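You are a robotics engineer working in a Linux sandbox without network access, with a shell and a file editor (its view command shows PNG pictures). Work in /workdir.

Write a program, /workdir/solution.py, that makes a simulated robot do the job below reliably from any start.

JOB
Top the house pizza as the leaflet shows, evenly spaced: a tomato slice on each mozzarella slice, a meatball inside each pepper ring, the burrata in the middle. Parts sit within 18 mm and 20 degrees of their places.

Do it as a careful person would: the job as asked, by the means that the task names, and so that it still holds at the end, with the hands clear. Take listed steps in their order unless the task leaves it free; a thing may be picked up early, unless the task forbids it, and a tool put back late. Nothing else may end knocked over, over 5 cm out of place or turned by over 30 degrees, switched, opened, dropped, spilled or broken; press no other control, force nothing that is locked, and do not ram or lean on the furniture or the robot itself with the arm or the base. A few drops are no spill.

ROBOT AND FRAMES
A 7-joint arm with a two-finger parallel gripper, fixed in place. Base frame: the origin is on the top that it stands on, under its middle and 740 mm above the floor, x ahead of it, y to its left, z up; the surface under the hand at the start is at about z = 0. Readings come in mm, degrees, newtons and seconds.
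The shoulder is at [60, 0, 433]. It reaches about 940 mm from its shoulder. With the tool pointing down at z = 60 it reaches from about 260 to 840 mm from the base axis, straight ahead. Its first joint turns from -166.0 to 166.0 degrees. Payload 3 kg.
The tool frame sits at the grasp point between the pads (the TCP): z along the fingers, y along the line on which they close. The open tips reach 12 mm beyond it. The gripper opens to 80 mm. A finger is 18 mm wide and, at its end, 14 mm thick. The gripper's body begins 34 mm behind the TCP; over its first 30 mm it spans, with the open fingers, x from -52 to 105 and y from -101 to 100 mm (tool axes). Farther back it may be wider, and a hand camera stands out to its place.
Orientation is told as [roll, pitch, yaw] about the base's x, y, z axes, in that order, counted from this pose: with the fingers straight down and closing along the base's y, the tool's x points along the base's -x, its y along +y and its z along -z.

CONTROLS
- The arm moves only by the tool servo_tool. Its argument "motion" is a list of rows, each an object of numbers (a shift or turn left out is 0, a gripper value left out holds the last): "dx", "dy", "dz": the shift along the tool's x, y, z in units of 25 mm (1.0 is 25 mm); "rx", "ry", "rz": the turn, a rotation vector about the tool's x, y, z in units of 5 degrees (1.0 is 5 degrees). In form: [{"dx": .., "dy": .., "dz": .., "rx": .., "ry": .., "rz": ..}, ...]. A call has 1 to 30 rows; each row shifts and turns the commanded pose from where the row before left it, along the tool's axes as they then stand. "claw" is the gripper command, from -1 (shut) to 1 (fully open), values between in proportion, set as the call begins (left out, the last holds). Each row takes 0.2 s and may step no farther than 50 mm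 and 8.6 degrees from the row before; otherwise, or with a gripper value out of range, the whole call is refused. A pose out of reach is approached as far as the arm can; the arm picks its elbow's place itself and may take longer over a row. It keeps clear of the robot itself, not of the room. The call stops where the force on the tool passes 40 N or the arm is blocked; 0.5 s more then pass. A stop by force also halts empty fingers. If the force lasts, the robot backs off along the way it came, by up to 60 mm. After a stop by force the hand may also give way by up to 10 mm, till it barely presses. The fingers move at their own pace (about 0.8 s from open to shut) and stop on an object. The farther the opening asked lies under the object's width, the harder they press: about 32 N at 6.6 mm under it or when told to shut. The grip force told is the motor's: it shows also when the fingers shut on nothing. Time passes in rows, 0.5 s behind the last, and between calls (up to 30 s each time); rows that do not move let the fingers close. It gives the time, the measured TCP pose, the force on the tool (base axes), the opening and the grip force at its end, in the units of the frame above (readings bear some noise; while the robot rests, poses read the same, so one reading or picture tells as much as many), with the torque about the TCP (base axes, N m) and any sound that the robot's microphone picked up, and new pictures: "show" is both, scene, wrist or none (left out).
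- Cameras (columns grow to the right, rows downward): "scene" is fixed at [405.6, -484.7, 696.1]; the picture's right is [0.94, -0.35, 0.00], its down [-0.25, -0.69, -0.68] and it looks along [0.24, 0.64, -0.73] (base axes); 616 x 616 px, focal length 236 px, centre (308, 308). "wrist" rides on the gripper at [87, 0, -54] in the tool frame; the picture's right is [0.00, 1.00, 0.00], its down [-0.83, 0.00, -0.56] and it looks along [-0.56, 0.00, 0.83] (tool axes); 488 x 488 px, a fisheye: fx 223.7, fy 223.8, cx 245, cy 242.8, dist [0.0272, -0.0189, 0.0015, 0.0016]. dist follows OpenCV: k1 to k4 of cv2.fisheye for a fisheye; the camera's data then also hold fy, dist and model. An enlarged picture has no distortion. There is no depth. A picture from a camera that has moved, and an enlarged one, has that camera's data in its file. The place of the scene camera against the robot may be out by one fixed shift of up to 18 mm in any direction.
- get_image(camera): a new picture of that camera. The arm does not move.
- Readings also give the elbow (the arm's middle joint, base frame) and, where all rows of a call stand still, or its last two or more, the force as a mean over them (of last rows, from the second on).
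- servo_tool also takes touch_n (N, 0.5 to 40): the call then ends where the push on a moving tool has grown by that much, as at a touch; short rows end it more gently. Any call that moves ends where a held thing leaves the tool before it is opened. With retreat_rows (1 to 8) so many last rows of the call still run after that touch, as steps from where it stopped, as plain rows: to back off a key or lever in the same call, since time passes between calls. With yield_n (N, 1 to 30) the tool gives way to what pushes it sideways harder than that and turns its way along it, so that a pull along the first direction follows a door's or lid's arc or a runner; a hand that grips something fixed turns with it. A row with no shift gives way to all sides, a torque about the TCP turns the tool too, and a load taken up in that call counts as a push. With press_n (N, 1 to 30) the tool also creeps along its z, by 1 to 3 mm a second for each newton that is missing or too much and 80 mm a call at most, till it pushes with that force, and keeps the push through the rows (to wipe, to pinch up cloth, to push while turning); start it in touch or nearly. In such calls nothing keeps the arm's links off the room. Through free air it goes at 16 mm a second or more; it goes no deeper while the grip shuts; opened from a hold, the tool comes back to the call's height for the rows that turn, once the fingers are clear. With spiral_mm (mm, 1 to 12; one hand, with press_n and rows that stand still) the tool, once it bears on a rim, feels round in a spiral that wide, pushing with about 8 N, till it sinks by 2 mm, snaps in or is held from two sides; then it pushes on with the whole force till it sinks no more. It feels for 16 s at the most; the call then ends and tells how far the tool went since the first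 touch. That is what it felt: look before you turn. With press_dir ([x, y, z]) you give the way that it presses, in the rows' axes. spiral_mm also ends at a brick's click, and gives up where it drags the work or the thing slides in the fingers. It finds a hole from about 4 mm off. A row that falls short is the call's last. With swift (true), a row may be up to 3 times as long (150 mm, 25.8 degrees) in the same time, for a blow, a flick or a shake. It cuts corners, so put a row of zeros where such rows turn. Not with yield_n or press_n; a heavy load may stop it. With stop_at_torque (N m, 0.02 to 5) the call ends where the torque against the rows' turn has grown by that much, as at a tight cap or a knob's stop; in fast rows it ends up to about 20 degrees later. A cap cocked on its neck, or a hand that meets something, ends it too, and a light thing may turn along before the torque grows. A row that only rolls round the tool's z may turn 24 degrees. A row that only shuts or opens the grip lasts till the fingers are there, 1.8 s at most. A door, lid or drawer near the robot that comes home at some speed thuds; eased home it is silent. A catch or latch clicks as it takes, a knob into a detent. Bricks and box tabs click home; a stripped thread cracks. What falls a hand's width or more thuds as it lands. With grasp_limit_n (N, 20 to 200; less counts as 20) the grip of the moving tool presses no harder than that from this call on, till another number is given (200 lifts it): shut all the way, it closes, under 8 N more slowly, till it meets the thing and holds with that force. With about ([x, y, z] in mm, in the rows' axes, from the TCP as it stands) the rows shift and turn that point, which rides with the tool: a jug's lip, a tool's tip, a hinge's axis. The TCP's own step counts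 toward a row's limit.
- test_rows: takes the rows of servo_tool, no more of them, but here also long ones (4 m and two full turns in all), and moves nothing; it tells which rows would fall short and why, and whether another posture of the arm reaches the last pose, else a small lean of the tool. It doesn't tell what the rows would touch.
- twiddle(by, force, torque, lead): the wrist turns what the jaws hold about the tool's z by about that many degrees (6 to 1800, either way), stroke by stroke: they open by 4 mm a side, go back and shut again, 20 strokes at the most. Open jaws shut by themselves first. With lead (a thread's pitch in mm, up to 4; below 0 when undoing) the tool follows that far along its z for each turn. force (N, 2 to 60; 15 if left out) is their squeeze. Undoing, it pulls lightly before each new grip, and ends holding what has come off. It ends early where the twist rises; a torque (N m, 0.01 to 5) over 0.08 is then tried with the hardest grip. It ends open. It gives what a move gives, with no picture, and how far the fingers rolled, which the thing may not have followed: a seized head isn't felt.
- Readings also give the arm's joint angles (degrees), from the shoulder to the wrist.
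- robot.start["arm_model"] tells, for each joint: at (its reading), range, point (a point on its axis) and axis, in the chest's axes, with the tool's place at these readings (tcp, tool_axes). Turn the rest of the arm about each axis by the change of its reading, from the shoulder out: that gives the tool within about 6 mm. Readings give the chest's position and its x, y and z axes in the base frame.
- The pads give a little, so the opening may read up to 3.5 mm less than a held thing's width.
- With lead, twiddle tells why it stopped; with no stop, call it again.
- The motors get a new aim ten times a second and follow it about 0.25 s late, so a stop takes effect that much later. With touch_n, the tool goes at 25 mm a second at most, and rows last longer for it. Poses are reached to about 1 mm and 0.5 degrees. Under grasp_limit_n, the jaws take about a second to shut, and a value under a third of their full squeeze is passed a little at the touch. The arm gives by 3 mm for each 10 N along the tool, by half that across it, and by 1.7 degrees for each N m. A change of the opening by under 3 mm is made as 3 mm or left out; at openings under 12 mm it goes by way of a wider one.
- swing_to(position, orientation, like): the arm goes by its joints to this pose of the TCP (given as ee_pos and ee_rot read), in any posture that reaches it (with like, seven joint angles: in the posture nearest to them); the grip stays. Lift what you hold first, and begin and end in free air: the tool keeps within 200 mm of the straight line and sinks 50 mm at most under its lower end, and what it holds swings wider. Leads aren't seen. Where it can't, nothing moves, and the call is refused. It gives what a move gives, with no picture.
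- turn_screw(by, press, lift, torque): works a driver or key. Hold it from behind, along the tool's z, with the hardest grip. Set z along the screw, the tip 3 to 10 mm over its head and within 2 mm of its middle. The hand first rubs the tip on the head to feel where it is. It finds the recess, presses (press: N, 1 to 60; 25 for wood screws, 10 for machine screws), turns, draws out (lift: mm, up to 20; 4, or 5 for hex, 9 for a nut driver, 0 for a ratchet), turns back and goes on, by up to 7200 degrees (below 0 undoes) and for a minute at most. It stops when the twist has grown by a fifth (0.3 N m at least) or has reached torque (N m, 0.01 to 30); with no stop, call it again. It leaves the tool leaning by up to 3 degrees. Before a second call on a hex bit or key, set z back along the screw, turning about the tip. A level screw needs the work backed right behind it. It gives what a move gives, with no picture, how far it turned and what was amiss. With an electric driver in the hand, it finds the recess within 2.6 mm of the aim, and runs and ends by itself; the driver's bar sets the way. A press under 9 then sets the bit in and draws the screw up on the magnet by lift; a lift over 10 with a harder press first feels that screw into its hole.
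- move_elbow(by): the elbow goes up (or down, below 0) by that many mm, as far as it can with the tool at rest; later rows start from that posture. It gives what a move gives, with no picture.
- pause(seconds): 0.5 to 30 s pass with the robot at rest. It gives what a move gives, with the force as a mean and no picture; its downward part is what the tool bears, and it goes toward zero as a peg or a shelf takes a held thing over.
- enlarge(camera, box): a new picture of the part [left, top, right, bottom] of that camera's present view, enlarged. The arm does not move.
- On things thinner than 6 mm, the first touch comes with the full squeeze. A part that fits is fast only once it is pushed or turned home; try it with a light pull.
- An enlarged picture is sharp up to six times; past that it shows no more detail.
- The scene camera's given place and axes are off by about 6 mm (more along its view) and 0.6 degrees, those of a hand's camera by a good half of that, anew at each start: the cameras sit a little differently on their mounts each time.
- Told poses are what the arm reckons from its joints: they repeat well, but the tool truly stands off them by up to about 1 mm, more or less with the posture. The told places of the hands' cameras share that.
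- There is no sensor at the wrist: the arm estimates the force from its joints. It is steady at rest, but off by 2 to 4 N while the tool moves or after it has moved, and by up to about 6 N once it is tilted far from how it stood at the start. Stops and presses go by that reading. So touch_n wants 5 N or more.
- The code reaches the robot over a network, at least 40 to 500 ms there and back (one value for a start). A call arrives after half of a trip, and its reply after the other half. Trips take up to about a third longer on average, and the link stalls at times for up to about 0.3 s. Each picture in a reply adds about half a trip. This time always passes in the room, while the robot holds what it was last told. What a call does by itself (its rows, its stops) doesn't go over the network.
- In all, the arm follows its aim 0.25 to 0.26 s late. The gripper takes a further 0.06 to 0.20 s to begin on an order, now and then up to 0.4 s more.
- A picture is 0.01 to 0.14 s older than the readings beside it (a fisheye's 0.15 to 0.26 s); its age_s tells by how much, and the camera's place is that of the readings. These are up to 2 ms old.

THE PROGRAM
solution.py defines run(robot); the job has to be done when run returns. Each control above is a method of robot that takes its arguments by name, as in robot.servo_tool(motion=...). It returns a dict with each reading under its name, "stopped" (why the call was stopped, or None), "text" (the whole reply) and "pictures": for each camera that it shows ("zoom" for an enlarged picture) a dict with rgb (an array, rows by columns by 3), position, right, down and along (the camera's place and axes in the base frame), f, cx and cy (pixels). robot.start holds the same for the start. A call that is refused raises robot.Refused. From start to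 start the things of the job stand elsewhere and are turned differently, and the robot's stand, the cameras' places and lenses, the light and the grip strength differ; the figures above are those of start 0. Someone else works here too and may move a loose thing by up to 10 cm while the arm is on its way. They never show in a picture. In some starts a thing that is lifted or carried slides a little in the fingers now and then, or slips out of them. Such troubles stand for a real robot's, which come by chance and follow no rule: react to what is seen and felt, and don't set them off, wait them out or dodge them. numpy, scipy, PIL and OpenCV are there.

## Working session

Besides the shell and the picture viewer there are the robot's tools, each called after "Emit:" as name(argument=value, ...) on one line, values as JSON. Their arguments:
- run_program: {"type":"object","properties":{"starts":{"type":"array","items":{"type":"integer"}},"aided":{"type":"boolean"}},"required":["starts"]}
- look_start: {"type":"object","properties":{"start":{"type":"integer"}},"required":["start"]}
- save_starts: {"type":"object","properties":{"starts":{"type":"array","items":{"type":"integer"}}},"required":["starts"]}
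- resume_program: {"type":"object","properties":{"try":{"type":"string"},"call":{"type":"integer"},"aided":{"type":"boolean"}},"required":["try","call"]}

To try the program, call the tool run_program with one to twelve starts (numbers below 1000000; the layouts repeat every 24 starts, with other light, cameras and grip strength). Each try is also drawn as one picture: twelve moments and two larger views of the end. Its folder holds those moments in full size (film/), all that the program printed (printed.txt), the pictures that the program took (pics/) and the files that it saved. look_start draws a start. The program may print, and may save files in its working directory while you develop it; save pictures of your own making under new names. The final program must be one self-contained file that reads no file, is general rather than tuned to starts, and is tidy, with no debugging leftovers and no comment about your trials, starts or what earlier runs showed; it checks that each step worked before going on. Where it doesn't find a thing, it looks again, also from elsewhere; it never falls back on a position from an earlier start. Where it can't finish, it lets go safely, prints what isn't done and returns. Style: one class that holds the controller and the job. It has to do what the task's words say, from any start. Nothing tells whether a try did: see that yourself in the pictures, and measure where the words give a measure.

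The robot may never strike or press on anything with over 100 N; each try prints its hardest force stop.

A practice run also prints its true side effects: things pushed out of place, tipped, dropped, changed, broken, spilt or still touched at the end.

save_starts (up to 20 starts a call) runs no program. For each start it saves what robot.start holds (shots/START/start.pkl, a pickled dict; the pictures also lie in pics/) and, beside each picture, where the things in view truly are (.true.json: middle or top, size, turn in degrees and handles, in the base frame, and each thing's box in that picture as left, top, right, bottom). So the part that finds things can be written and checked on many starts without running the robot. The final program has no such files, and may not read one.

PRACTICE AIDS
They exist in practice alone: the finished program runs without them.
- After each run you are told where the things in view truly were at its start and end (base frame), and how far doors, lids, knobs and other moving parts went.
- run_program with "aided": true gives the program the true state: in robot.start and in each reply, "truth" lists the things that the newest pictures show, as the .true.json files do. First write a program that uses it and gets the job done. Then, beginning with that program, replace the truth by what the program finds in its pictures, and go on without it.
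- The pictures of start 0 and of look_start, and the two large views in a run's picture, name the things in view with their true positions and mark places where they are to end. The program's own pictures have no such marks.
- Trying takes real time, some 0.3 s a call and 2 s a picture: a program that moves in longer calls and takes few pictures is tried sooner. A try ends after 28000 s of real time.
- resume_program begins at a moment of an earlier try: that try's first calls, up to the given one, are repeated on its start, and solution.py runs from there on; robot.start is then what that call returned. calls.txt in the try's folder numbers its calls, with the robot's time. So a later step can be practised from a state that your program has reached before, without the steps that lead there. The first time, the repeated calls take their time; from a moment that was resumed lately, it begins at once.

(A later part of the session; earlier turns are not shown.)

```bash
cd /workdir/dev; ls; wc -l p_*.py; cat p_head.py; cat p_motion.py
```

```text
at.py
bench.py
build.sh
cam.py
colours.py
crop.py
data.py
e1.py
e2.py
e3.py
fake.py
fk.sh
head.py
leaflet.png
leaflet_plan.png
lg.sh
lie.py
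lie2.py
lie3.py
lie4.py
m.png
m_burrata0.png
m_burrata40.png
m_meatball0.png
m_meatball40.png
mont.py
p_head.py
p_job.py
p_log.py
p_motion.py
p_see.py
p_see_v1.py
p_stub.py
p_tail.py
prof.py
rect.py
replay.py
sheet.py
sheet_scene0.png
sheet_scene1.png
sheet_wrist0.png
sheet_wrist1.png
show.py
sub.py
t1.py
t10.py
t11.py
t12.py
t13.py
t2.py
t3.py
t4.py
t5.py
t6.py
t7.py
t8.py
t9.py
tr.py
truths.py
why.py
x_grip.py
   82 p_head.py
  353 p_job.py
   98 p_log.py
  353 p_motion.py
  562 p_see.py
  152 p_see_v1.py
   72 p_stub.py
    4 p_tail.py
 1676 total
"""Tops the house pizza in the leaflet's order: burrata, mozzarella, rings, tomatoes, meatballs.

Lengths are in mm and angles in degrees, in the robot's base frame. A pose is the array
(x, y, z, yaw, lean, cant): the tool points down, is turned by yaw, leans about its closing
axis so that the hand camera rises, and cants so that one finger is lower than the other.
"""
from collections import namedtuple
from types import SimpleNamespace

import cv2
import numpy as np
from scipy import ndimage, optimize
from scipy.spatial.transform import Rotation

# radius, height: the topping's size; tips: how high over its foot the fingertips take it;
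# grip: the opening that holds it without harm; belly: a ball's widest height (0 for a slice).
Kind = namedtuple("Kind", "radius height tips grip belly colour")
KINDS = {
    "burrata": Kind(25.0, 43.0, 11.0, 44.0, 15.0, "white"),
    "mozzarella": Kind(27.0, 12.0, 2.0, 48.0, 0, "white"),
    "ring": Kind(26.0, 13.0, 2.5, 46.0, 0, "yellow"),
    "tomato": Kind(22.0, 10.0, 1.8, 38.5, 0, "red"),
    "meatball": Kind(16.0, 27.0, 9.0, 26.5, 13.5, "brown"),
}
# The balls' profiles as (radius, height), from the flat foot upward.
PROFILES = {"burrata": ((15, 0), (23.2, 6.5), (24.2, 18), (20, 31), (9.5, 40), (3, 43)),
            "meatball": ((9, 0), (14, 5), (15.4, 13), (13.7, 20.5), (6, 27))}

# The leaflet's steps: the topping, and its places' bearings from the plan's top (None: the middle).
STEPS = {"burrata": (None,), "mozzarella": (0, 120, 240), "ring": (60, 180, 300),
         "tomato": (0, 120, 240), "meatball": (60, 180, 300)}
BENEATH = {"tomato": "mozzarella", "meatball": "ring"}
PLAN_RADIUS, PLACE_TOLERANCE = 72.0, 9.0

BOARD_HALF, BOARD_TOP = np.array([330.0, 155.0]), 12.0
PAN_RADIUS, SAUCE_RADIUS, SAUCE_TOP, CRUST_TOP = 137.0, 107.0, 23.0, 29.0
SHEET_WIDTH, SHEET_LENGTH, SHEET_SLOPE, STAND_LIP, STAND_DEPTH = 420.0, 297.0, 63.0, 8.0, 193.0
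# The sauce in the leaflet's drawings, as ellipses: the middle from the sheet's top left, and the half axes.
SHEET_DRAWINGS = ((59, 109, 39, 30), (160, 120, 54, 44), (261, 110, 39, 30), (362, 110, 39, 30),
                  (59, 243, 39, 30), (160, 243, 39, 30), (261, 230, 39, 30), (363, 237, 39, 39))

# The robot: its mounting plate, its arm in the plane of the elbow, and its hand.
PLATE_LOW, PLATE_HIGH = np.array([-220.0, -128.0, 60.0]), np.array([150.0, 222.0, 100.0])
SHOULDER = np.array([60.0, 0.0, 433.0])
UPPER_ARM, FOREARM, WRIST_BACK, WRIST_ASIDE, WRIST_BULGE = 326.6, 392.8, 207.0, 88.0, 82.0
WRIST_SPAN, YAW_SPAN, FOREARM_SKEW, MOST_BEND_BACK = (238.0, 712.0), (-104.0, 196.0), 12.1, 30.0
TIP, HALF_PAD, CAMERA = 12.0, 9.0, np.array([87.0, 0.0, -54.0])
TOOL_DOWN, UP = np.diag([-1.0, 1.0, -1.0]), np.array([0.0, 0.0, 1.0])
HOVER, SURVEY_HEIGHT = 85.0, 390.0
FINGER_ROW, CELL, SEARCH_MARGIN, SEED_RADIUS = 0.22, 2.5, 300.0, 11.3
MOUNT_DOUBT, HOLD_FORCE, GRIP_LIMIT = np.array([4.0, 4.0, 4.0, 0.4, 0.4, 0.4]), 0.45, 20
# For the directions of a compass around an outline: how a shift, a swelling and two kinds of bulge move it.
COMPASS = np.radians(np.arange(0, 360, 7.5))
WAVES = np.transpose([wave(order * COMPASS) for order in (1, 0, 2, 4) for wave in (np.cos, np.sin)[:1 + bool(order)]])
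GRASP_LEANS, RIGHTING_LEANS = (0, 8, -8, 15, -15, 21, -21, 25, 28, 32), np.arange(-32, 53, 6)
OTHER_VIEW = 14.0
MOST_MOVES, MOST_SETBACKS, MOST_SEARCHES, MOST_RIGHTINGS = 90, 30, 3, 6


class Setback(Exception):
    """A step did not work out, and the job looks again before it goes on."""


class PizzaTopper:
    """The controller and the job."""

    def __init__(self, robot):
        self.robot = robot
        self.reading = robot.start
        self.board = None
        self.pizza = None
        self.leaflet = None
        self.plan_top = 0.0
        self.things = []
        self.held = None
        self.touched = False
        self.failed_poses = []
        self.failed_searches = 0
        self.rightings = 0
        self.colour_cast = np.zeros(3, np.float32)
        self.mount_error = np.zeros(6)
        self.shell = self.hand_shell()

    # ---------------------------------------------------------------- geometry

    @staticmethod
    def heading(angle):
        """The level unit vector of a bearing."""
        angle = np.radians(angle)
        return np.stack([np.cos(angle), np.sin(angle), np.zeros_like(angle)], -1)

    @staticmethod
    def wrap(angle, period=360.0):
        return (angle + period / 2) % period - period / 2

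    @staticmethod
    def unit(vectors):
        return vectors / np.maximum(np.linalg.norm(vectors, axis=-1, keepdims=True), 1e-9)

    def angle(self, vectors, other):
        return np.degrees(np.arccos(np.clip(np.sum(self.unit(vectors) * self.unit(other), -1), -1, 1)))

    @staticmethod
    def apart(points, other):
        """The level distance between points."""
        return np.hypot(points[..., 0] - other[..., 0], points[..., 1] - other[..., 1])

    @staticmethod
    def bearing(points, origin=SHOULDER):
        return np.degrees(np.arctan2(points[..., 1] - origin[1], points[..., 0] - origin[0]))

    @staticmethod
    def combinations(*choices):
        """One array for each list of choices, which together run through all combinations."""
        return [grid.ravel().astype(float) for grid in np.meshgrid(*choices, indexing="ij")]

    @staticmethod
    def axes(poses):
        """The tool's axes (as columns) at one pose or at many."""
        return Rotation.from_euler("ZYX", poses[..., -3:], degrees=True).as_matrix() @ TOOL_DOWN

    def tool_frame(self):
        turn = Rotation.from_euler("xyz", self.reading["ee_rot"], degrees=True)
        return np.array(self.reading["ee_pos"], float), turn.as_matrix() @ TOOL_DOWN

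    def wrist_yaw(self, yaw, position):
        """The same yaw, counted within the last joint's range at that position."""
        middle = self.bearing(position) + np.mean(YAW_SPAN)
        return middle + self.wrap(yaw - middle)

    def pose(self):
        position, axes = self.tool_frame()
        yaw, lean, cant = Rotation.from_matrix(axes @ TOOL_DOWN).as_euler("ZYX", degrees=True)
        return np.r_[position, self.wrist_yaw(yaw, position), lean, cant]

    def poses_for(self, targets, in_tool, angles):
        """The poses with these angles that bring a point of the tool frame to the targets."""
        positions = targets - self.axes(angles) @ in_tool
        return np.c_[positions, self.wrist_yaw(angles[:, 0], positions), angles[:, 1:]]

    @staticmethod
    def level_angles(up):
        """The lean and the cant at which a direction of the tool frame points straight up."""
        return np.degrees(np.arctan2(up[..., 0], -up[..., 2])), np.degrees(np.arcsin(np.clip(up[..., 1], -1, 1)))

    def backed_off(self, poses, distance):
        """The poses drawn back along the fingers."""
        drawn = poses.copy()
        drawn[..., :3] -= self.axes(poses)[..., 2] * distance
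        return drawn

    @staticmethod
    def box_distance(*excesses):
        """The signed distance to a box, from how far each coordinate exceeds it."""
        outside = np.sqrt(sum(np.maximum(excess, 0) ** 2 for excess in excesses))
        return outside + np.minimum(np.max(excesses, axis=0), 0)

    def off_board(self, points):
        """How far points lie outside the board's outline (below 0 inside)."""
        offset = points - self.board.centre
        return self.box_distance(*(np.abs(offset @ self.heading(self.board.yaw + turn)) - half
                                   for turn, half in zip((0, 90), BOARD_HALF)))

    def cylinder_distance(self, points, middle, radius, top):
        return self.box_distance(self.apart(points, middle) - radius, points[..., 2] - top)

    def plate_distance(self, points):
        """The distance to the robot's own plate and foot."""
        excess = np.moveaxis(np.maximum(PLATE_LOW - points, points - PLATE_HIGH), -1, 0)
        return np.minimum(self.box_distance(*excess), self.cylinder_distance(points, SHOULDER, 85, 500))

    def leaflet_distance(self, points):
        """The distance to the wedge that the sheet and its stand fill."""
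        if self.leaflet is None:
            return np.full(points.shape[:-1], 1e3)
        along, back, up = np.moveaxis((points - self.leaflet.foot) @ self.leaflet.axes, -1, 0)
        run, rise, _ = self.heading(SHEET_SLOPE)
        side = np.max([up * run - back * rise, -back, up - SHEET_LENGTH * rise, back - STAND_DEPTH], axis=0)
        return self.box_distance(side, np.abs(along) - SHEET_WIDTH / 2)

    @staticmethod
    def profile(kind):
        """The radii of a topping, and their heights from its middle."""
        size = KINDS[kind]
        radii, heights = np.transpose(PROFILES.get(kind, ((size.radius, 0), (size.radius, size.height))))
        return radii, heights - size.height / 2

    def outline(self, kind, up=UP):
        """Points on the surface of a topping, from its middle."""
        radii, heights = self.profile(kind)
        points = radii[:, None] * self.heading(np.arange(0, 360, 10))[:, None] + heights[:, None] * UP
        turn = Rotation.from_rotvec(self.unit(np.cross(UP, up)) * self.angle(UP, up), degrees=True)
        return turn.apply(points.reshape(-1, 3))

    def on_pizza(self, point):
        return self.pizza is not None and self.apart(point, self.pizza) < PAN_RADIUS

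    def floor(self, point):
        """The height of the pizza, the board or the table at a point."""
        return SAUCE_TOP if self.on_pizza(point) else BOARD_TOP * (self.off_board(point) < 0)

    def resting(self, kind, point, tipped=None):
        """The height of a topping's middle where it lies, and its own up direction (known if it is tipped)."""
        size = KINDS[kind]
        if tipped is not None:
            return self.floor(point) - self.outline(kind, tipped)[:, 2].min(), tipped
        if self.on_pizza(point):
            stacked = kind == "tomato" and self.nearest("mozzarella", point, 25) is not None
            return SAUCE_TOP + stacked * KINDS["mozzarella"].height + size.height / 2, UP
        outside = self.off_board(point)
        if outside < 0.3 * size.radius * bool(size.belly):
            return BOARD_TOP + size.height / 2, UP
        if size.belly:
            tilt = np.radians(np.clip(3.6 * (size.radius + 1.5 - outside), 0, 40))
            height = size.height / 2 + 9 * tilt
        else:
            tilt = np.arctan2(BOARD_TOP, outside + size.radius - 4) * (outside < size.radius - 1.5)
            height = (size.radius - 1.5) * np.sin(tilt) + size.height / 2 * np.cos(tilt)
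        downhill = self.unit(np.r_[self.off_board(point + np.eye(3)[:2]) - outside, 0])
        return height, UP * np.cos(tilt) + downhill * np.sin(tilt)

    # ---------------------------------------------------------------- clearance

    @staticmethod
    def box_points(xs, ys, zs, spacing):
        """Points on the faces of a box."""
        lines = [np.linspace(a, b, int(np.ceil((b - a) / spacing)) + 1) for a, b in (xs, ys, zs)]
        grid = np.stack(np.meshgrid(*lines, indexing="ij"), -1)
        outer = np.ones(grid.shape[:3], bool)
        outer[1:-1, 1:-1, 1:-1] = False
        return grid[outer]

    def hand_shell(self):
        """Points on the hand's body, rear block, camera and flange, in the tool frame."""
        body = self.box_points((-29, 29), (-102, 102), (-116, -35), 21)
        body[:, 0] *= np.interp(body[:, 2], (-116, -35), (1.0, 0.66))
        block = self.box_points((-52, -29), (-24, 24), (-84, -46), 24)
        camera = [(x, y, z) for y in (-14, 0, 14)
                  for x, z in ((75, -63), (94, -51), (109, -72), (89, -85), (55, -80))]
        flange = self.box_points((-44, 44), (-90, 90), (-170, -116), 45)
        return np.vstack([body, block, camera, flange])

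    def hand_points(self, opening):
        """Points on the shell and on the fingers at this opening."""
        finger = np.vstack([self.box_points((-HALF_PAD, HALF_PAD), (0, 14), (-6, TIP), 9),
                            self.box_points((-10, 10), (6, 26), (-34, -22), 20)])
        finger[:, 1] += opening / 2
        return np.vstack([self.shell, finger, finger * [1, -1, 1]])

    def arm_gap(self, poses):
        """How far the poses lie within the arm's range, with the forearm off the leaflet.

        The forearm bulges to its left at the wrist, and the elbow may swivel a little either way.
        """
        pointing = self.axes(poses)[..., 2]
        left = self.unit(np.cross(self.heading(self.bearing(poses)), pointing))
        outward = np.cross(pointing, left)
        cos, sin, _ = self.heading(np.array([0.0, -15.0, 15.0])).T[..., None, None]
        wrist = poses[:, :3] - WRIST_BACK * pointing - WRIST_ASIDE * (cos * outward + sin * left)
        span = np.linalg.norm(wrist[0] - SHOULDER, axis=-1, keepdims=True)
        line = (wrist[0] - SHOULDER) / span
        along = (UPPER_ARM ** 2 - FOREARM ** 2 + span ** 2) / (2 * span)
        aside = np.sqrt(np.maximum(UPPER_ARM ** 2 - along ** 2, 0))
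        elbow = SHOULDER + along * line + aside * (cos * self.unit(UP - line * line[:, 2:]) - sin * left)
        forearm = np.linspace(wrist, elbow, 6)
        bulge = forearm[:3] + WRIST_BULGE * (cos * left - sin * outward)
        roll = Rotation.from_rotvec(FOREARM_SKEW * self.heading(self.bearing(poses) + 90), degrees=True)
        roll_axis = roll.apply(wrist[0] - elbow[0])
        bend_back = np.where(np.sum(roll_axis * outward, -1) < 0, self.angle(roll_axis, pointing), 0)
        yaw = poses[:, 3] - self.bearing(poses)
        margin = np.min([span[:, 0] - WRIST_SPAN[0], WRIST_SPAN[1] - span[:, 0], MOST_BEND_BACK - bend_back,
                         yaw - YAW_SPAN[0], YAW_SPAN[1] - yaw], axis=0)
        return np.min([3 * margin, self.leaflet_distance(forearm).min((0, 1)) - 65,
                       self.leaflet_distance(bulge).min((0, 1)) - 52], axis=0)

    def ground_gap(self, points):
        """How far points stay off the table, the board and the pizza."""
        height = points[..., 2]
        gaps = [height]
        if self.board is not None:
            gaps.append(self.box_distance(self.off_board(points) - 1, height - BOARD_TOP))
        if self.pizza is not None:
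            radius = self.apart(points, self.pizza)
            gaps.append(self.box_distance(np.maximum(radius - PAN_RADIUS - 1, SAUCE_RADIUS - radius),
                                          height - CRUST_TOP))
            gaps.append(self.box_distance(radius - PAN_RADIUS, height - SAUCE_TOP))
        return np.min(gaps, axis=0)

    def obstacle_gap(self, points, ignore):
        """How far points stay off the plate, the leaflet and the toppings, beyond a margin."""
        gaps = np.minimum(self.plate_distance(points) - 8, self.leaflet_distance(points) - 10)
        low = points[..., 2] < 100
        near = points[low]
        for thing in self.things:
            if not any(thing is other for other in ignore):
                size = KINDS[thing.kind]
                top = thing.centre[2] + size.height / 2 + size.radius * np.hypot(*thing.up[:2])
                gaps[low] = np.minimum(gaps[low], self.cylinder_distance(near, thing.centre, size.radius, top) - 1)
        return gaps

    def clearance(self, poses, opening, ignore=(), load=np.empty((0, 3))):
        """For each pose, the room that arm, hand and load have (below 0: not enough)."""
        hand = self.hand_points(opening)
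        points = poses[:, None, :3] + np.vstack([hand, load]) @ self.axes(poses).transpose(0, 2, 1)
        ground = self.ground_gap(points)
        return np.min([self.obstacle_gap(points, ignore).min(1), self.arm_gap(poses),
                       20 * (ground[:, :len(hand)].min(1) - 1), 20 * (ground.min(1) + 2)], axis=0)

    def best_pose(self, poses, costs, opening, ignore=(), load=np.empty((0, 3)), approach=(0, 25, HOVER)):
        """The cost and the index of the cheapest pose with room to come and go; (inf, None) if none has."""
        for failed in self.failed_poses:
            costs = costs + 15 * np.all(np.abs(poses - failed) < (12, 12, 12, 25, 6, 6), axis=1)
        order = np.argsort(costs)
        order = order[np.isfinite(costs[order]) & (self.arm_gap(poses[order]) >= 0)]
        best = (np.inf, None)
        for first in range(0, len(order), 50):
            batch = order[first:first + 50]
            if costs[batch[0]] >= best[0]:
                break
            room = np.full(len(batch), np.inf)
            for distance in approach:
                free = room >= 0
                if free.any():
                    drawn = self.backed_off(poses[batch[free]], distance)
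                    room[free] = np.minimum(room[free], self.clearance(drawn, opening, ignore, load))
            totals = np.where(room >= 0, costs[batch] + 3 * np.maximum(7 - room, 0), np.inf)
            if totals.min() < best[0]:
                best = (totals.min(), batch[totals.argmin()])
        return best

    # ---------------------------------------------------------------- moving

    @staticmethod
    def subdivide(waypoints, shift, turn):
        """Poses along a path, at most that shift and that turn apart."""
        poses = [waypoints[0]]
        for start, end in zip(waypoints, waypoints[1:]):
            change = end - start
            count = max(np.linalg.norm(change[:3]) / shift, np.linalg.norm(change[3:]) / turn, 1)
            poses += list(np.linspace(start, end, int(np.ceil(count)) + 1)[1:])
        return np.array(poses)

    def rows_to(self, poses):
        """The servo rows that lead from the measured pose through these poses."""
        position, axes = self.tool_frame()
        rows = []
        for pose in poses:
            target = self.axes(pose)
            shift = axes.T @ (pose[:3] - position) / 25
            turn = Rotation.from_matrix(axes.T @ target).as_rotvec(degrees=True) / 5
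            rows.append(dict(zip(("dx", "dy", "dz", "rx", "ry", "rz"), map(float, [*shift, *turn]))))
            position, axes = pose[:3], target
        return rows

    def servo(self, rows, **options):
        self.reading = self.robot.servo_tool(motion=rows, **options)
        return self.reading["stopped"] or ""

    def wait(self, seconds):
        self.reading = self.robot.pause(seconds=seconds)

    def set_opening(self, opening):
        self.servo([{}], claw=float(np.clip(opening / 40 - 1, -1, 1)), grasp_limit_n=GRIP_LIMIT)

    def move(self, goal, step=40.0, touch=None):
        """Goes straight to the goal, and tells whether it got there without meeting anything."""
        options = {} if touch is None else {"touch_n": touch}
        for _ in range(8):
            poses = self.subdivide([self.pose(), goal], step, 7.0)[1:]
            stopped = self.servo(self.rows_to(poses[:30]), **options)
            if "left the tool" in stopped:
                self.check_hold()
            elif stopped or len(poses) <= 30:
                break
        return np.linalg.norm(self.pose()[:3] - goal[:3]) < (2.5 if stopped else 5.0)

    def route(self, start, goal):
        """The waypoints of a clear path, as direct and as low as can be."""
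        load = np.empty((0, 3)) if self.held is None else self.held.outline

        def room(poses):
            return self.clearance(poses, self.reading["width"], load=load).min()

        needed = np.clip(room(np.array([start, goal])) - 2, -30, 8)
        detours = [(0, [start, goal])]
        for lift in (0, 40, 100, 200, 300):
            for aside in (0, 70, 150, 250):
                for angle in range(0, 360 if aside else 1, 45):
                    for share in (0.5, 0.0, 1.0):
                        via = np.r_[(start + goal)[:3] / 2 + aside * self.heading(angle) + lift * UP,
                                    start[3:] + share * (goal[3:] - start[3:])]
                        detours.append((aside + 1.5 * lift + 30 * (share != 0.5) + 1, [start, via, goal]))
            raised = [np.r_[end[:2], max(end[2], min(start[2], goal[2]) + lift), end[3:]] for end in (start, goal)]
            detours.append((1.5 * lift + 20, [start, *raised, goal]))
        for _, path in sorted(detours, key=lambda detour: detour[0]):
            if room(self.subdivide(path, 120, 60)) >= needed and room(self.subdivide(path, 15, 7)) >= needed:
                return path[1:]
        self.failed_poses.append(goal)
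        raise Setback("there is no clear path")

    def travel(self, goal):
        """Goes to the goal by a clear path, in legs short enough to keep the arm's posture."""
        start = self.pose()
        for waypoint in self.subdivide([start] + self.route(start, goal), 300, 55)[1:]:
            arrived = self.move(waypoint, step=40.0 if self.held is None else 28.0)
            self.straighten_arm()
            if not arrived and not self.move(waypoint, step=10.0, touch=10):
                self.failed_poses.append(goal)
                raise Setback(f"the arm did not arrive ({self.reading['stopped']})")

    def straighten_arm(self):
        """Brings elbow and wrist back into the arm's upright plane, with the tool in place."""
        joints, pose = self.reading["joint angles"], self.pose()
        if max(abs(joints[2]), abs(joints[4]) - 0.8 * np.hypot(*pose[4:])) > 25:
            bearing = self.bearing(pose)
            upright = [bearing, joints[1], 0, joints[3], 0, joints[5], bearing - pose[3]]
            try:
                self.reading = self.robot.swing_to(position=self.reading["ee_pos"], orientation=self.reading["ee_rot"],
                                                   like=list(map(float, upright)))
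            except self.robot.Refused:
                self.reading = self.robot.move_elbow(by=200)

    def lower(self, goal):
        """Goes down along the fingers, ever more gently; gives how far short a touch stopped it."""
        self.touched = True
        self.unsettle(self.things, 1.5)
        if self.move(self.backed_off(goal, 50), 25.0) and self.move(self.backed_off(goal, 12), 4.0, touch=8):
            self.move(goal, 1.5, touch=7)
        return np.linalg.norm(self.pose()[:3] - goal[:3])

    def withdraw(self):
        """Draws the hand back along its fingers if it is among the toppings."""
        pose = self.pose()
        if pose[2] < HOVER:
            self.move(self.backed_off(pose, min(HOVER, HOVER + 25 - pose[2])), 12.0)
```

```bash
cd /workdir/dev; cat p_job.py; cat p_tail.py; cat build.sh
```

```text
    # ---------------------------------------------------------------- looking about

    def look_at(self, point, radius=33.0, height=170.0, yaw=None, avoid=None):
        """Looks at a spot from as nearly above as room and sight allow, but not from the direction to avoid."""
        yaws, leans, rise, aside, angle = self.combinations(
            range(0, 360, 20), (0, 20), (0, 70, 160, 250), (0, 0.15, 0.35, 0.55), range(0, 360, 60))
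        eyes = point + (height + rise)[:, None] * (UP + aside[:, None] * self.heading(angle))
        poses = self.poses_for(eyes, CAMERA, np.c_[yaws, leans, 0 * yaws])
        sight = np.einsum("nij,ni->nj", self.axes(poses), point - eyes)
        ahead = np.degrees(np.arctan2(-sight[:, 0], sight[:, 2]))
        rim = point + radius * self.heading(np.arange(0, 360, 45))
        hidden = 1 - self.in_sight(eyes[:, None], rim).mean(1)
        costs = (60 * aside + 0.08 * rise + 0.4 * leans + 150 * hidden
                 + 0.08 * np.abs(poses[:, 3] - (self.pose()[3] if yaw is None else yaw)))
        costs[(ahead < -12) | (ahead > 34)] = np.inf
        if avoid is not None:
            costs += 100 * (self.angle(eyes - point, avoid) < OTHER_VIEW + 4)
        _, index = self.best_pose(poses, costs, 80, approach=(0, -15))
        if index is None:
            raise Setback("there is no place to look from")
        self.travel(poses[index])
        self.look()

    def clear_doubts(self):
        """Looks from another direction at each topping on the pizza that a picture did not show."""
        for thing in list(self.things):
            if thing.missed is not None and self.knows(thing) and self.on_pizza(thing.centre):
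                self.look_at(thing.centre, avoid=thing.missed)
                thing.missed = None

    def search(self, kind):
        """Looks for a missing topping among those of its colour, on the pizza and all around the board."""
        along, across = self.combinations((-390, -130, 130, 390), (-170, 170))
        spots = (self.board.centre + along[:, None] * self.heading(self.board.yaw)
                 + across[:, None] * self.heading(self.board.yaw + 90))
        spots = spots[self.apart(spots, SHOULDER) > 170]
        alike = [thing.centre for thing in self.loose_things()
                 if KINDS[kind].colour == KINDS[thing.kind].colour == "white"]
        shift = 45 * self.failed_searches * self.heading(120.0 * self.failed_searches)
        for spot in [*alike, self.pizza, *spots[np.argsort(self.apart(spots, self.pose()))]]:
            self.attempt(self.look_at, np.r_[spot[:2], SAUCE_TOP] + shift, 60.0, 240.0)
            if self.surplus(kind) >= 0:
                return
        self.failed_searches += 1
        raise Setback(f"a {kind} is not to be found")

    def survey_pose(self, point, yaw):
        """A pose above everything, with the camera as nearly over the point as the arm allows."""
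        position = point + CAMERA[0] * self.heading(yaw)
        bearing = self.bearing(position)
        position = SHOULDER + np.clip(self.apart(position, SHOULDER), 380, 680) * self.heading(bearing)
        yaw = np.clip(self.wrist_yaw(yaw, position), bearing + YAW_SPAN[0] + 10, bearing + YAW_SPAN[1] - 10)
        return np.r_[position[:2], SURVEY_HEIGHT, yaw, 0, 0]

    def survey(self):
        """Finds the board, the pizza, the leaflet and the toppings from high above."""
        pose = self.pose()
        self.move(np.r_[pose[:2], max(pose[2], SURVEY_HEIGHT), pose[3:]])
        try:
            self.find_board()
            yaws = self.board.yaw + 30 * self.failed_searches + np.arange(0, 360, 90)
            poses = sorted((self.survey_pose(self.board.centre + ahead * self.heading(yaw), yaw)
                            for yaw, ahead in zip(yaws, (120, -40, 120, -40))), key=lambda view: view[3])
            if abs(poses[-1][3] - self.pose()[3]) < abs(poses[0][3] - self.pose()[3]):
                poses.reverse()
            pictures = []
            for pose in poses:
                self.travel(pose)
                pictures.append(self.take_picture())
            self.map_out(pictures)
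        except Setback:
            self.leaflet = None
            self.failed_searches += 1
            raise

    # ---------------------------------------------------------------- the plan

    def plan_point(self, angle):
        return self.pizza if angle is None else self.pizza + PLAN_RADIUS * self.heading(self.plan_top + angle)

    def nearest(self, kind, point, within):
        near = [thing for thing in self.things if thing.kind == kind and self.apart(thing.centre, point) < within]
        return min(near, key=lambda thing: self.apart(thing.centre, point), default=None)

    def seated(self, kind, point, within=PLACE_TOLERANCE):
        """The topping that sits upright at a point; one that was once found amiss has to sit closer."""
        thing = self.nearest(kind, point, within)
        if thing is None or thing.tipped is not None or (thing.tries and self.apart(thing.centre, point) > within - 3):
            return None
        return thing

    def places(self, kind):
        """The leaflet's places for a topping, each with what lies beneath it and what fills it."""
        places = []
        for angle in STEPS[kind]:
            point = self.plan_point(angle)
            beneath = self.seated(BENEATH.get(kind), point)
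            if beneath is None:
                thing = None if kind in BENEATH else self.seated(kind, point)
            else:
                thing = self.seated(kind, beneath.centre)
                if thing is not self.seated(kind, point, PLACE_TOLERANCE + 5):
                    thing = None
                point = beneath.centre
            places.append(SimpleNamespace(point=point, beneath=beneath, thing=thing))
        return places

    def open_places(self, kind):
        return [place for place in self.places(kind) if place.thing is None]

    def loose_things(self):
        placed = [place.thing for kind in STEPS for place in self.places(kind)]
        return [thing for thing in self.things if not any(thing is other for other in placed)]

    def spare_places(self, near):
        """Free spots on the board where a topping can be put down and taken again from above."""
        along, across = self.combinations(np.arange(-290, 291, 20), np.arange(-120, 121, 20))
        points = (self.board.centre + along[:, None] * self.heading(self.board.yaw)
                  + across[:, None] * self.heading(self.board.yaw + 90))
        room = np.min([self.apart(points, self.pizza) - PAN_RADIUS - 15, self.apart(points, SHOULDER) - 270,
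                       760 - self.apart(points, SHOULDER), self.plate_distance(points + 80 * UP) - 50,
                       self.leaflet_distance(points + 40 * UP) - 50]
                      + [self.apart(points, thing.centre) - KINDS[thing.kind].radius for thing in self.things], axis=0)
        order = np.argsort(self.apart(points, near) - 10 * np.minimum(room, 55))
        return [SimpleNamespace(point=points[index], beneath=None) for index in order[:40:3] if room[index] > 34]

    # ---------------------------------------------------------------- taking and putting

    def carried(self, thing, pose):
        """How a thing sits in the hand once it is gripped at this pose."""
        axes = self.axes(pose)
        offset = (thing.centre - pose[:3]) @ axes * [1, 0, 1]
        return SimpleNamespace(kind=thing.kind, offset=offset, up=thing.up @ axes, origin=thing.centre,
                               outline=offset + self.outline(thing.kind, thing.up) @ axes,
                               aside=thing.tipped is not None)

    def plan_grasp(self, thing, like=None):
        """The cost, the pose and the opening of the best way to take a thing.

        A tipped ball is taken with the hand leaning one way, so that leaning the other way rights it.
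        """
        size = KINDS[thing.kind]
        yaws, leans, cants, shift, lift = self.combinations(
            np.arange(0, 360, 7.5), GRASP_LEANS if thing.tipped is None else RIGHTING_LEANS,
            (0, 7, -7, 13, -13) if size.belly and thing.tipped is None else 0,
            (0, -3, 3) if size.belly else (0, -3, 3, -6, 6), (0, 1.5, 3, 5, 7) if size.belly else (0, 1.5, 3, 5))
        angles = np.c_[yaws, leans, cants]
        axes = self.axes(angles)
        up = thing.up @ axes
        if size.belly:
            belly = thing.centre + thing.up * (size.belly - size.height / 2)
            targets = belly - axes[..., 2] * (TIP + size.tips - size.belly)
        else:
            reach = TIP * np.abs(up[:, 2]) + HALF_PAD * np.abs(up[:, 0])
            targets = thing.centre + thing.up * (reach + size.tips - size.height / 2)[:, None]
        targets = targets + shift[:, None] * self.heading(yaws) + lift[:, None] * UP
        poses = self.poses_for(targets, np.zeros(3), angles)
        level_lean, level_cant = self.level_angles(up)
        if thing.tipped is None:
            costs = 0.3 * np.abs(leans) + 0.7 * np.abs(level_lean) + 0.5 * np.maximum(-level_lean, 0)
        else:
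            costs = 0.1 * np.abs(leans) + np.abs(level_lean - np.clip(level_lean, *RIGHTING_LEANS[[1, -2]]))
        costs += (0.5 * np.abs(cants) + 2 * np.abs(level_cant) + 0.35 * shift ** 2 + 3 * lift
                  + 0.02 * np.abs(poses[:, 3] - self.bearing(poses) - 30))
        if like is not None:
            costs += 0.2 * np.abs(poses[:, 3:] - like[3:]).sum(1)
        best = (np.inf, None, None)
        for gap, extra in ((7.0, 0), (4.5, 12)):
            opening = 2 * (size.radius + gap)
            if best[0] > costs.min() + extra:
                cost, index = self.best_pose(poses, costs + extra, opening, ignore=self.stack(thing))
                if cost < best[0]:
                    best = (cost, poses[index], opening)
        return best

    def stack(self, thing):
        """A thing together with what it lies on."""
        return [thing] + [other for other in self.things if thing.kind == "tomato" and other.kind == "mozzarella"
                          and self.apart(thing.centre, other.centre) < 25]

    def plan_release(self, places, like=None):
        """The pose at which to let go of the held thing on one of the places; None if none has room."""
        held = self.held
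        lean, cant = self.level_angles(held.up)
        tilts = RIGHTING_LEANS - lean if abs(lean) > 35 else (0, -5, 5, -10, 10)
        yaws, tilt, uncant, shift = self.combinations(np.arange(0, 360, 6), tilts, (0, cant / 2), (0, -3, 3))
        angles = np.c_[yaws, lean + tilt, cant - uncant]
        upward = self.axes(angles)[:, 2].T
        hang = -((held.outline - held.offset) @ upward).min(0)
        fingers = -(self.hand_points(self.release_opening()) @ upward).min(0)
        best = (np.inf, None)
        for place in places:
            floor = top = self.floor(place.point)
            if place.beneath is not None:
                top += KINDS[place.beneath.kind].height
                floor = floor if place.beneath.kind == "ring" else top
            targets = np.r_[place.point[:2], floor + 0.5] + hang[:, None] * UP + shift[:, None] * self.heading(yaws)
            poses = self.poses_for(targets, held.offset, angles)
            poses[:, 2] = np.maximum(poses[:, 2], top + 1.5 + fingers)
            costs = (1.2 * np.hypot(tilt, uncant) + 0.2 * np.hypot(*angles[:, 1:].T) + 3 * np.abs(shift)
                     + 0.03 * np.abs(poses[:, 3] - self.pose()[3]) + 0.01 * self.apart(place.point, held.origin))
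            if like is not None:
                costs += 0.2 * np.abs(poses - like).sum(1)
            cost, index = self.best_pose(poses, costs, self.release_opening(), [place.beneath], held.outline)
            if cost < best[0]:
                best = (cost, poses[index])
        return best[1]

    def release_opening(self):
        return 2 * KINDS[self.held.kind].radius + 7

    def check_hold(self):
        """Feels whether the held thing is still there, squeezing a little more if the grip is weak."""
        kind = self.held.kind
        if self.reading["grasp_force"] < HOLD_FORCE and self.reading["width"] > KINDS[kind].grip - 2:
            self.set_opening(self.reading["width"] - 3.1)
            self.wait(1.0)
        if self.reading["grasp_force"] < HOLD_FORCE:
            self.set_opening(self.release_opening())
            self.held = None
            raise Setback(f"the {kind} is not in the hand")

    def pick(self, thing):
        """Takes a thing, looking at it from above and once more just before the hand goes down."""
        _, grasp, _ = self.plan_grasp(thing)
        self.look_at(thing.centre, KINDS[thing.kind].radius + 6, yaw=None if grasp is None else grasp[3])
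        for final in (False, True):
            if not any(thing is other for other in self.wanted()):
                raise Setback(f"the {thing.kind} is not as it seemed")
            _, grasp, opening = self.plan_grasp(thing, like=grasp)
            if grasp is None:
                raise Setback(f"there is no room to take the {thing.kind}")
            if abs(self.reading["width"] - opening) > 2:
                self.set_opening(opening)
            self.travel(self.backed_off(grasp, HOVER))
            if not final:
                self.look()
        if self.lower(grasp) > 2.5:
            self.failed_poses.append(grasp)
            raise Setback(f"the fingers met something at the {thing.kind}")
        self.set_opening(KINDS[thing.kind].grip)
        self.wait(2.0)
        self.held = self.carried(thing, self.pose())
        self.rightings += self.held.aside
        self.forget(thing)
        self.check_hold()
        self.move(self.backed_off(grasp, 12), 4.0)
        self.move(self.backed_off(grasp, HOVER), 15.0)
        self.check_hold()

    def put(self):
        """Puts the held thing on one of its places, or on the board if it is not its turn or has no room there."""
        kind, release = self.held.kind, None
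        for final in (False, True):
            in_turn = not self.held.aside and self.unfinished()[:1] == [kind]
            chosen = self.plan_release(self.open_places(kind), like=release) if in_turn else None
            release = self.plan_release(self.spare_places(self.held.origin), like=release) if chosen is None else chosen
            if release is None:
                raise Setback(f"there is no room to put the {kind} down")
            self.travel(self.backed_off(release, HOVER))
            self.check_hold()
            if not final:
                self.look()
        if self.lower(release) > 9:
            self.failed_poses.append(release)
            raise Setback(f"the {kind} met something on its way down")
        thing = self.let_go()
        self.look_at(thing.centre, height=190.0)
        if len(thing.rays) == 1 and thing.missed is None:
            thing.missed = UP
        self.clear_doubts()

    def set_down(self):
        """Lowers the held thing where the hand is until it touches, and lets go."""
        pose = self.pose()
        pose[2] = -(self.held.outline @ self.axes(pose)[2]).min()
        self.move(pose, 2.0, touch=7)
        self.let_go()

    def let_go(self):
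        """Opens the hand, draws it back and gives the thing as it should now lie."""
        position, axes = self.tool_frame()
        thing = self.new_thing(self.held.kind, position + axes @ self.held.offset, 6, 0)
        self.set_opening(self.release_opening())
        self.held = None
        self.things.append(thing)
        self.move(self.backed_off(self.pose(), 15), 4.0)
        self.withdraw()
        return thing

    # ---------------------------------------------------------------- the job

    def unfinished(self):
        return [kind for kind in STEPS if self.leaflet is None or self.open_places(kind)]

    def wanted(self):
        """The toppings to take next: the topmost of those that lie amiss on the pizza, else the step's own."""
        loose = self.loose_things()
        strays = [thing for thing in loose if self.on_pizza(thing.centre)]
        covered = [other for thing in strays for other in self.stack(thing)[1:]]
        return ([thing for thing in strays if not any(thing is other for other in covered)]
                or [thing for thing in loose if [thing.kind] == self.unfinished()[:1]])

    def advance(self):
        """Makes the next move of the job; gives False once nothing is left to do."""
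        if self.leaflet is None:
            self.survey()
        elif self.held is not None:
            self.put()
        elif not self.unfinished():
            self.look_at(self.pizza + SAUCE_TOP * UP, SAUCE_RADIUS, height=260.0)
            self.clear_doubts()
            return bool(self.unfinished())
        elif self.wanted():
            thing = max(self.wanted(), key=lambda other: min(self.plan_grasp(other)[0], 100) - 50 * other.tries)
            thing.tries += 1
            self.pick(thing)
        else:
            self.search(self.unfinished()[0])
        return True

    def attempt(self, step, *arguments):
        """Runs a step, and gives None if it met a setback."""
        try:
            return step(*arguments)
        except (Setback, self.robot.Refused) as setback:
            print(f"Setback: {setback}.")
            return None

    def run(self):
        setbacks = 0
        for _ in range(MOST_MOVES):
            more = self.attempt(self.advance)
            if more is None:
                setbacks += 1
                self.attempt(self.withdraw)
                if self.leaflet is not None:
                    self.attempt(self.look)
            if more is False or setbacks > MOST_SETBACKS or self.failed_searches >= MOST_SEARCHES:
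                break
        self.finish()

    def finish(self):
        """Puts down whatever is still held, takes the hand clear and tells what is not done."""
        if self.held is not None:
            self.held.aside = True
            self.attempt(self.put)
        if self.held is not None:
            self.attempt(self.set_down)
        self.attempt(self.withdraw)
        left = self.unfinished()
        print("Not done: " + ", ".join(left) if left else "The pizza is topped.")


def run(robot):
    PizzaTopper(robot).run()
#!/bin/bash
cd /workdir
case $1 in
 stub) cat dev/p_head.py dev/p_motion.py dev/p_stub.py dev/p_job.py dev/p_log.py dev/p_tail.py > solution.py;;
 log) cat dev/p_head.py dev/p_motion.py dev/p_see.py dev/p_job.py dev/p_log.py dev/p_tail.py > solution.py;;
 final) cat dev/p_head.py dev/p_motion.py dev/p_see.py dev/p_job.py dev/p_tail.py > solution.py;;
esac
python3 -m py_compile solution.py && wc -l solution.py
```

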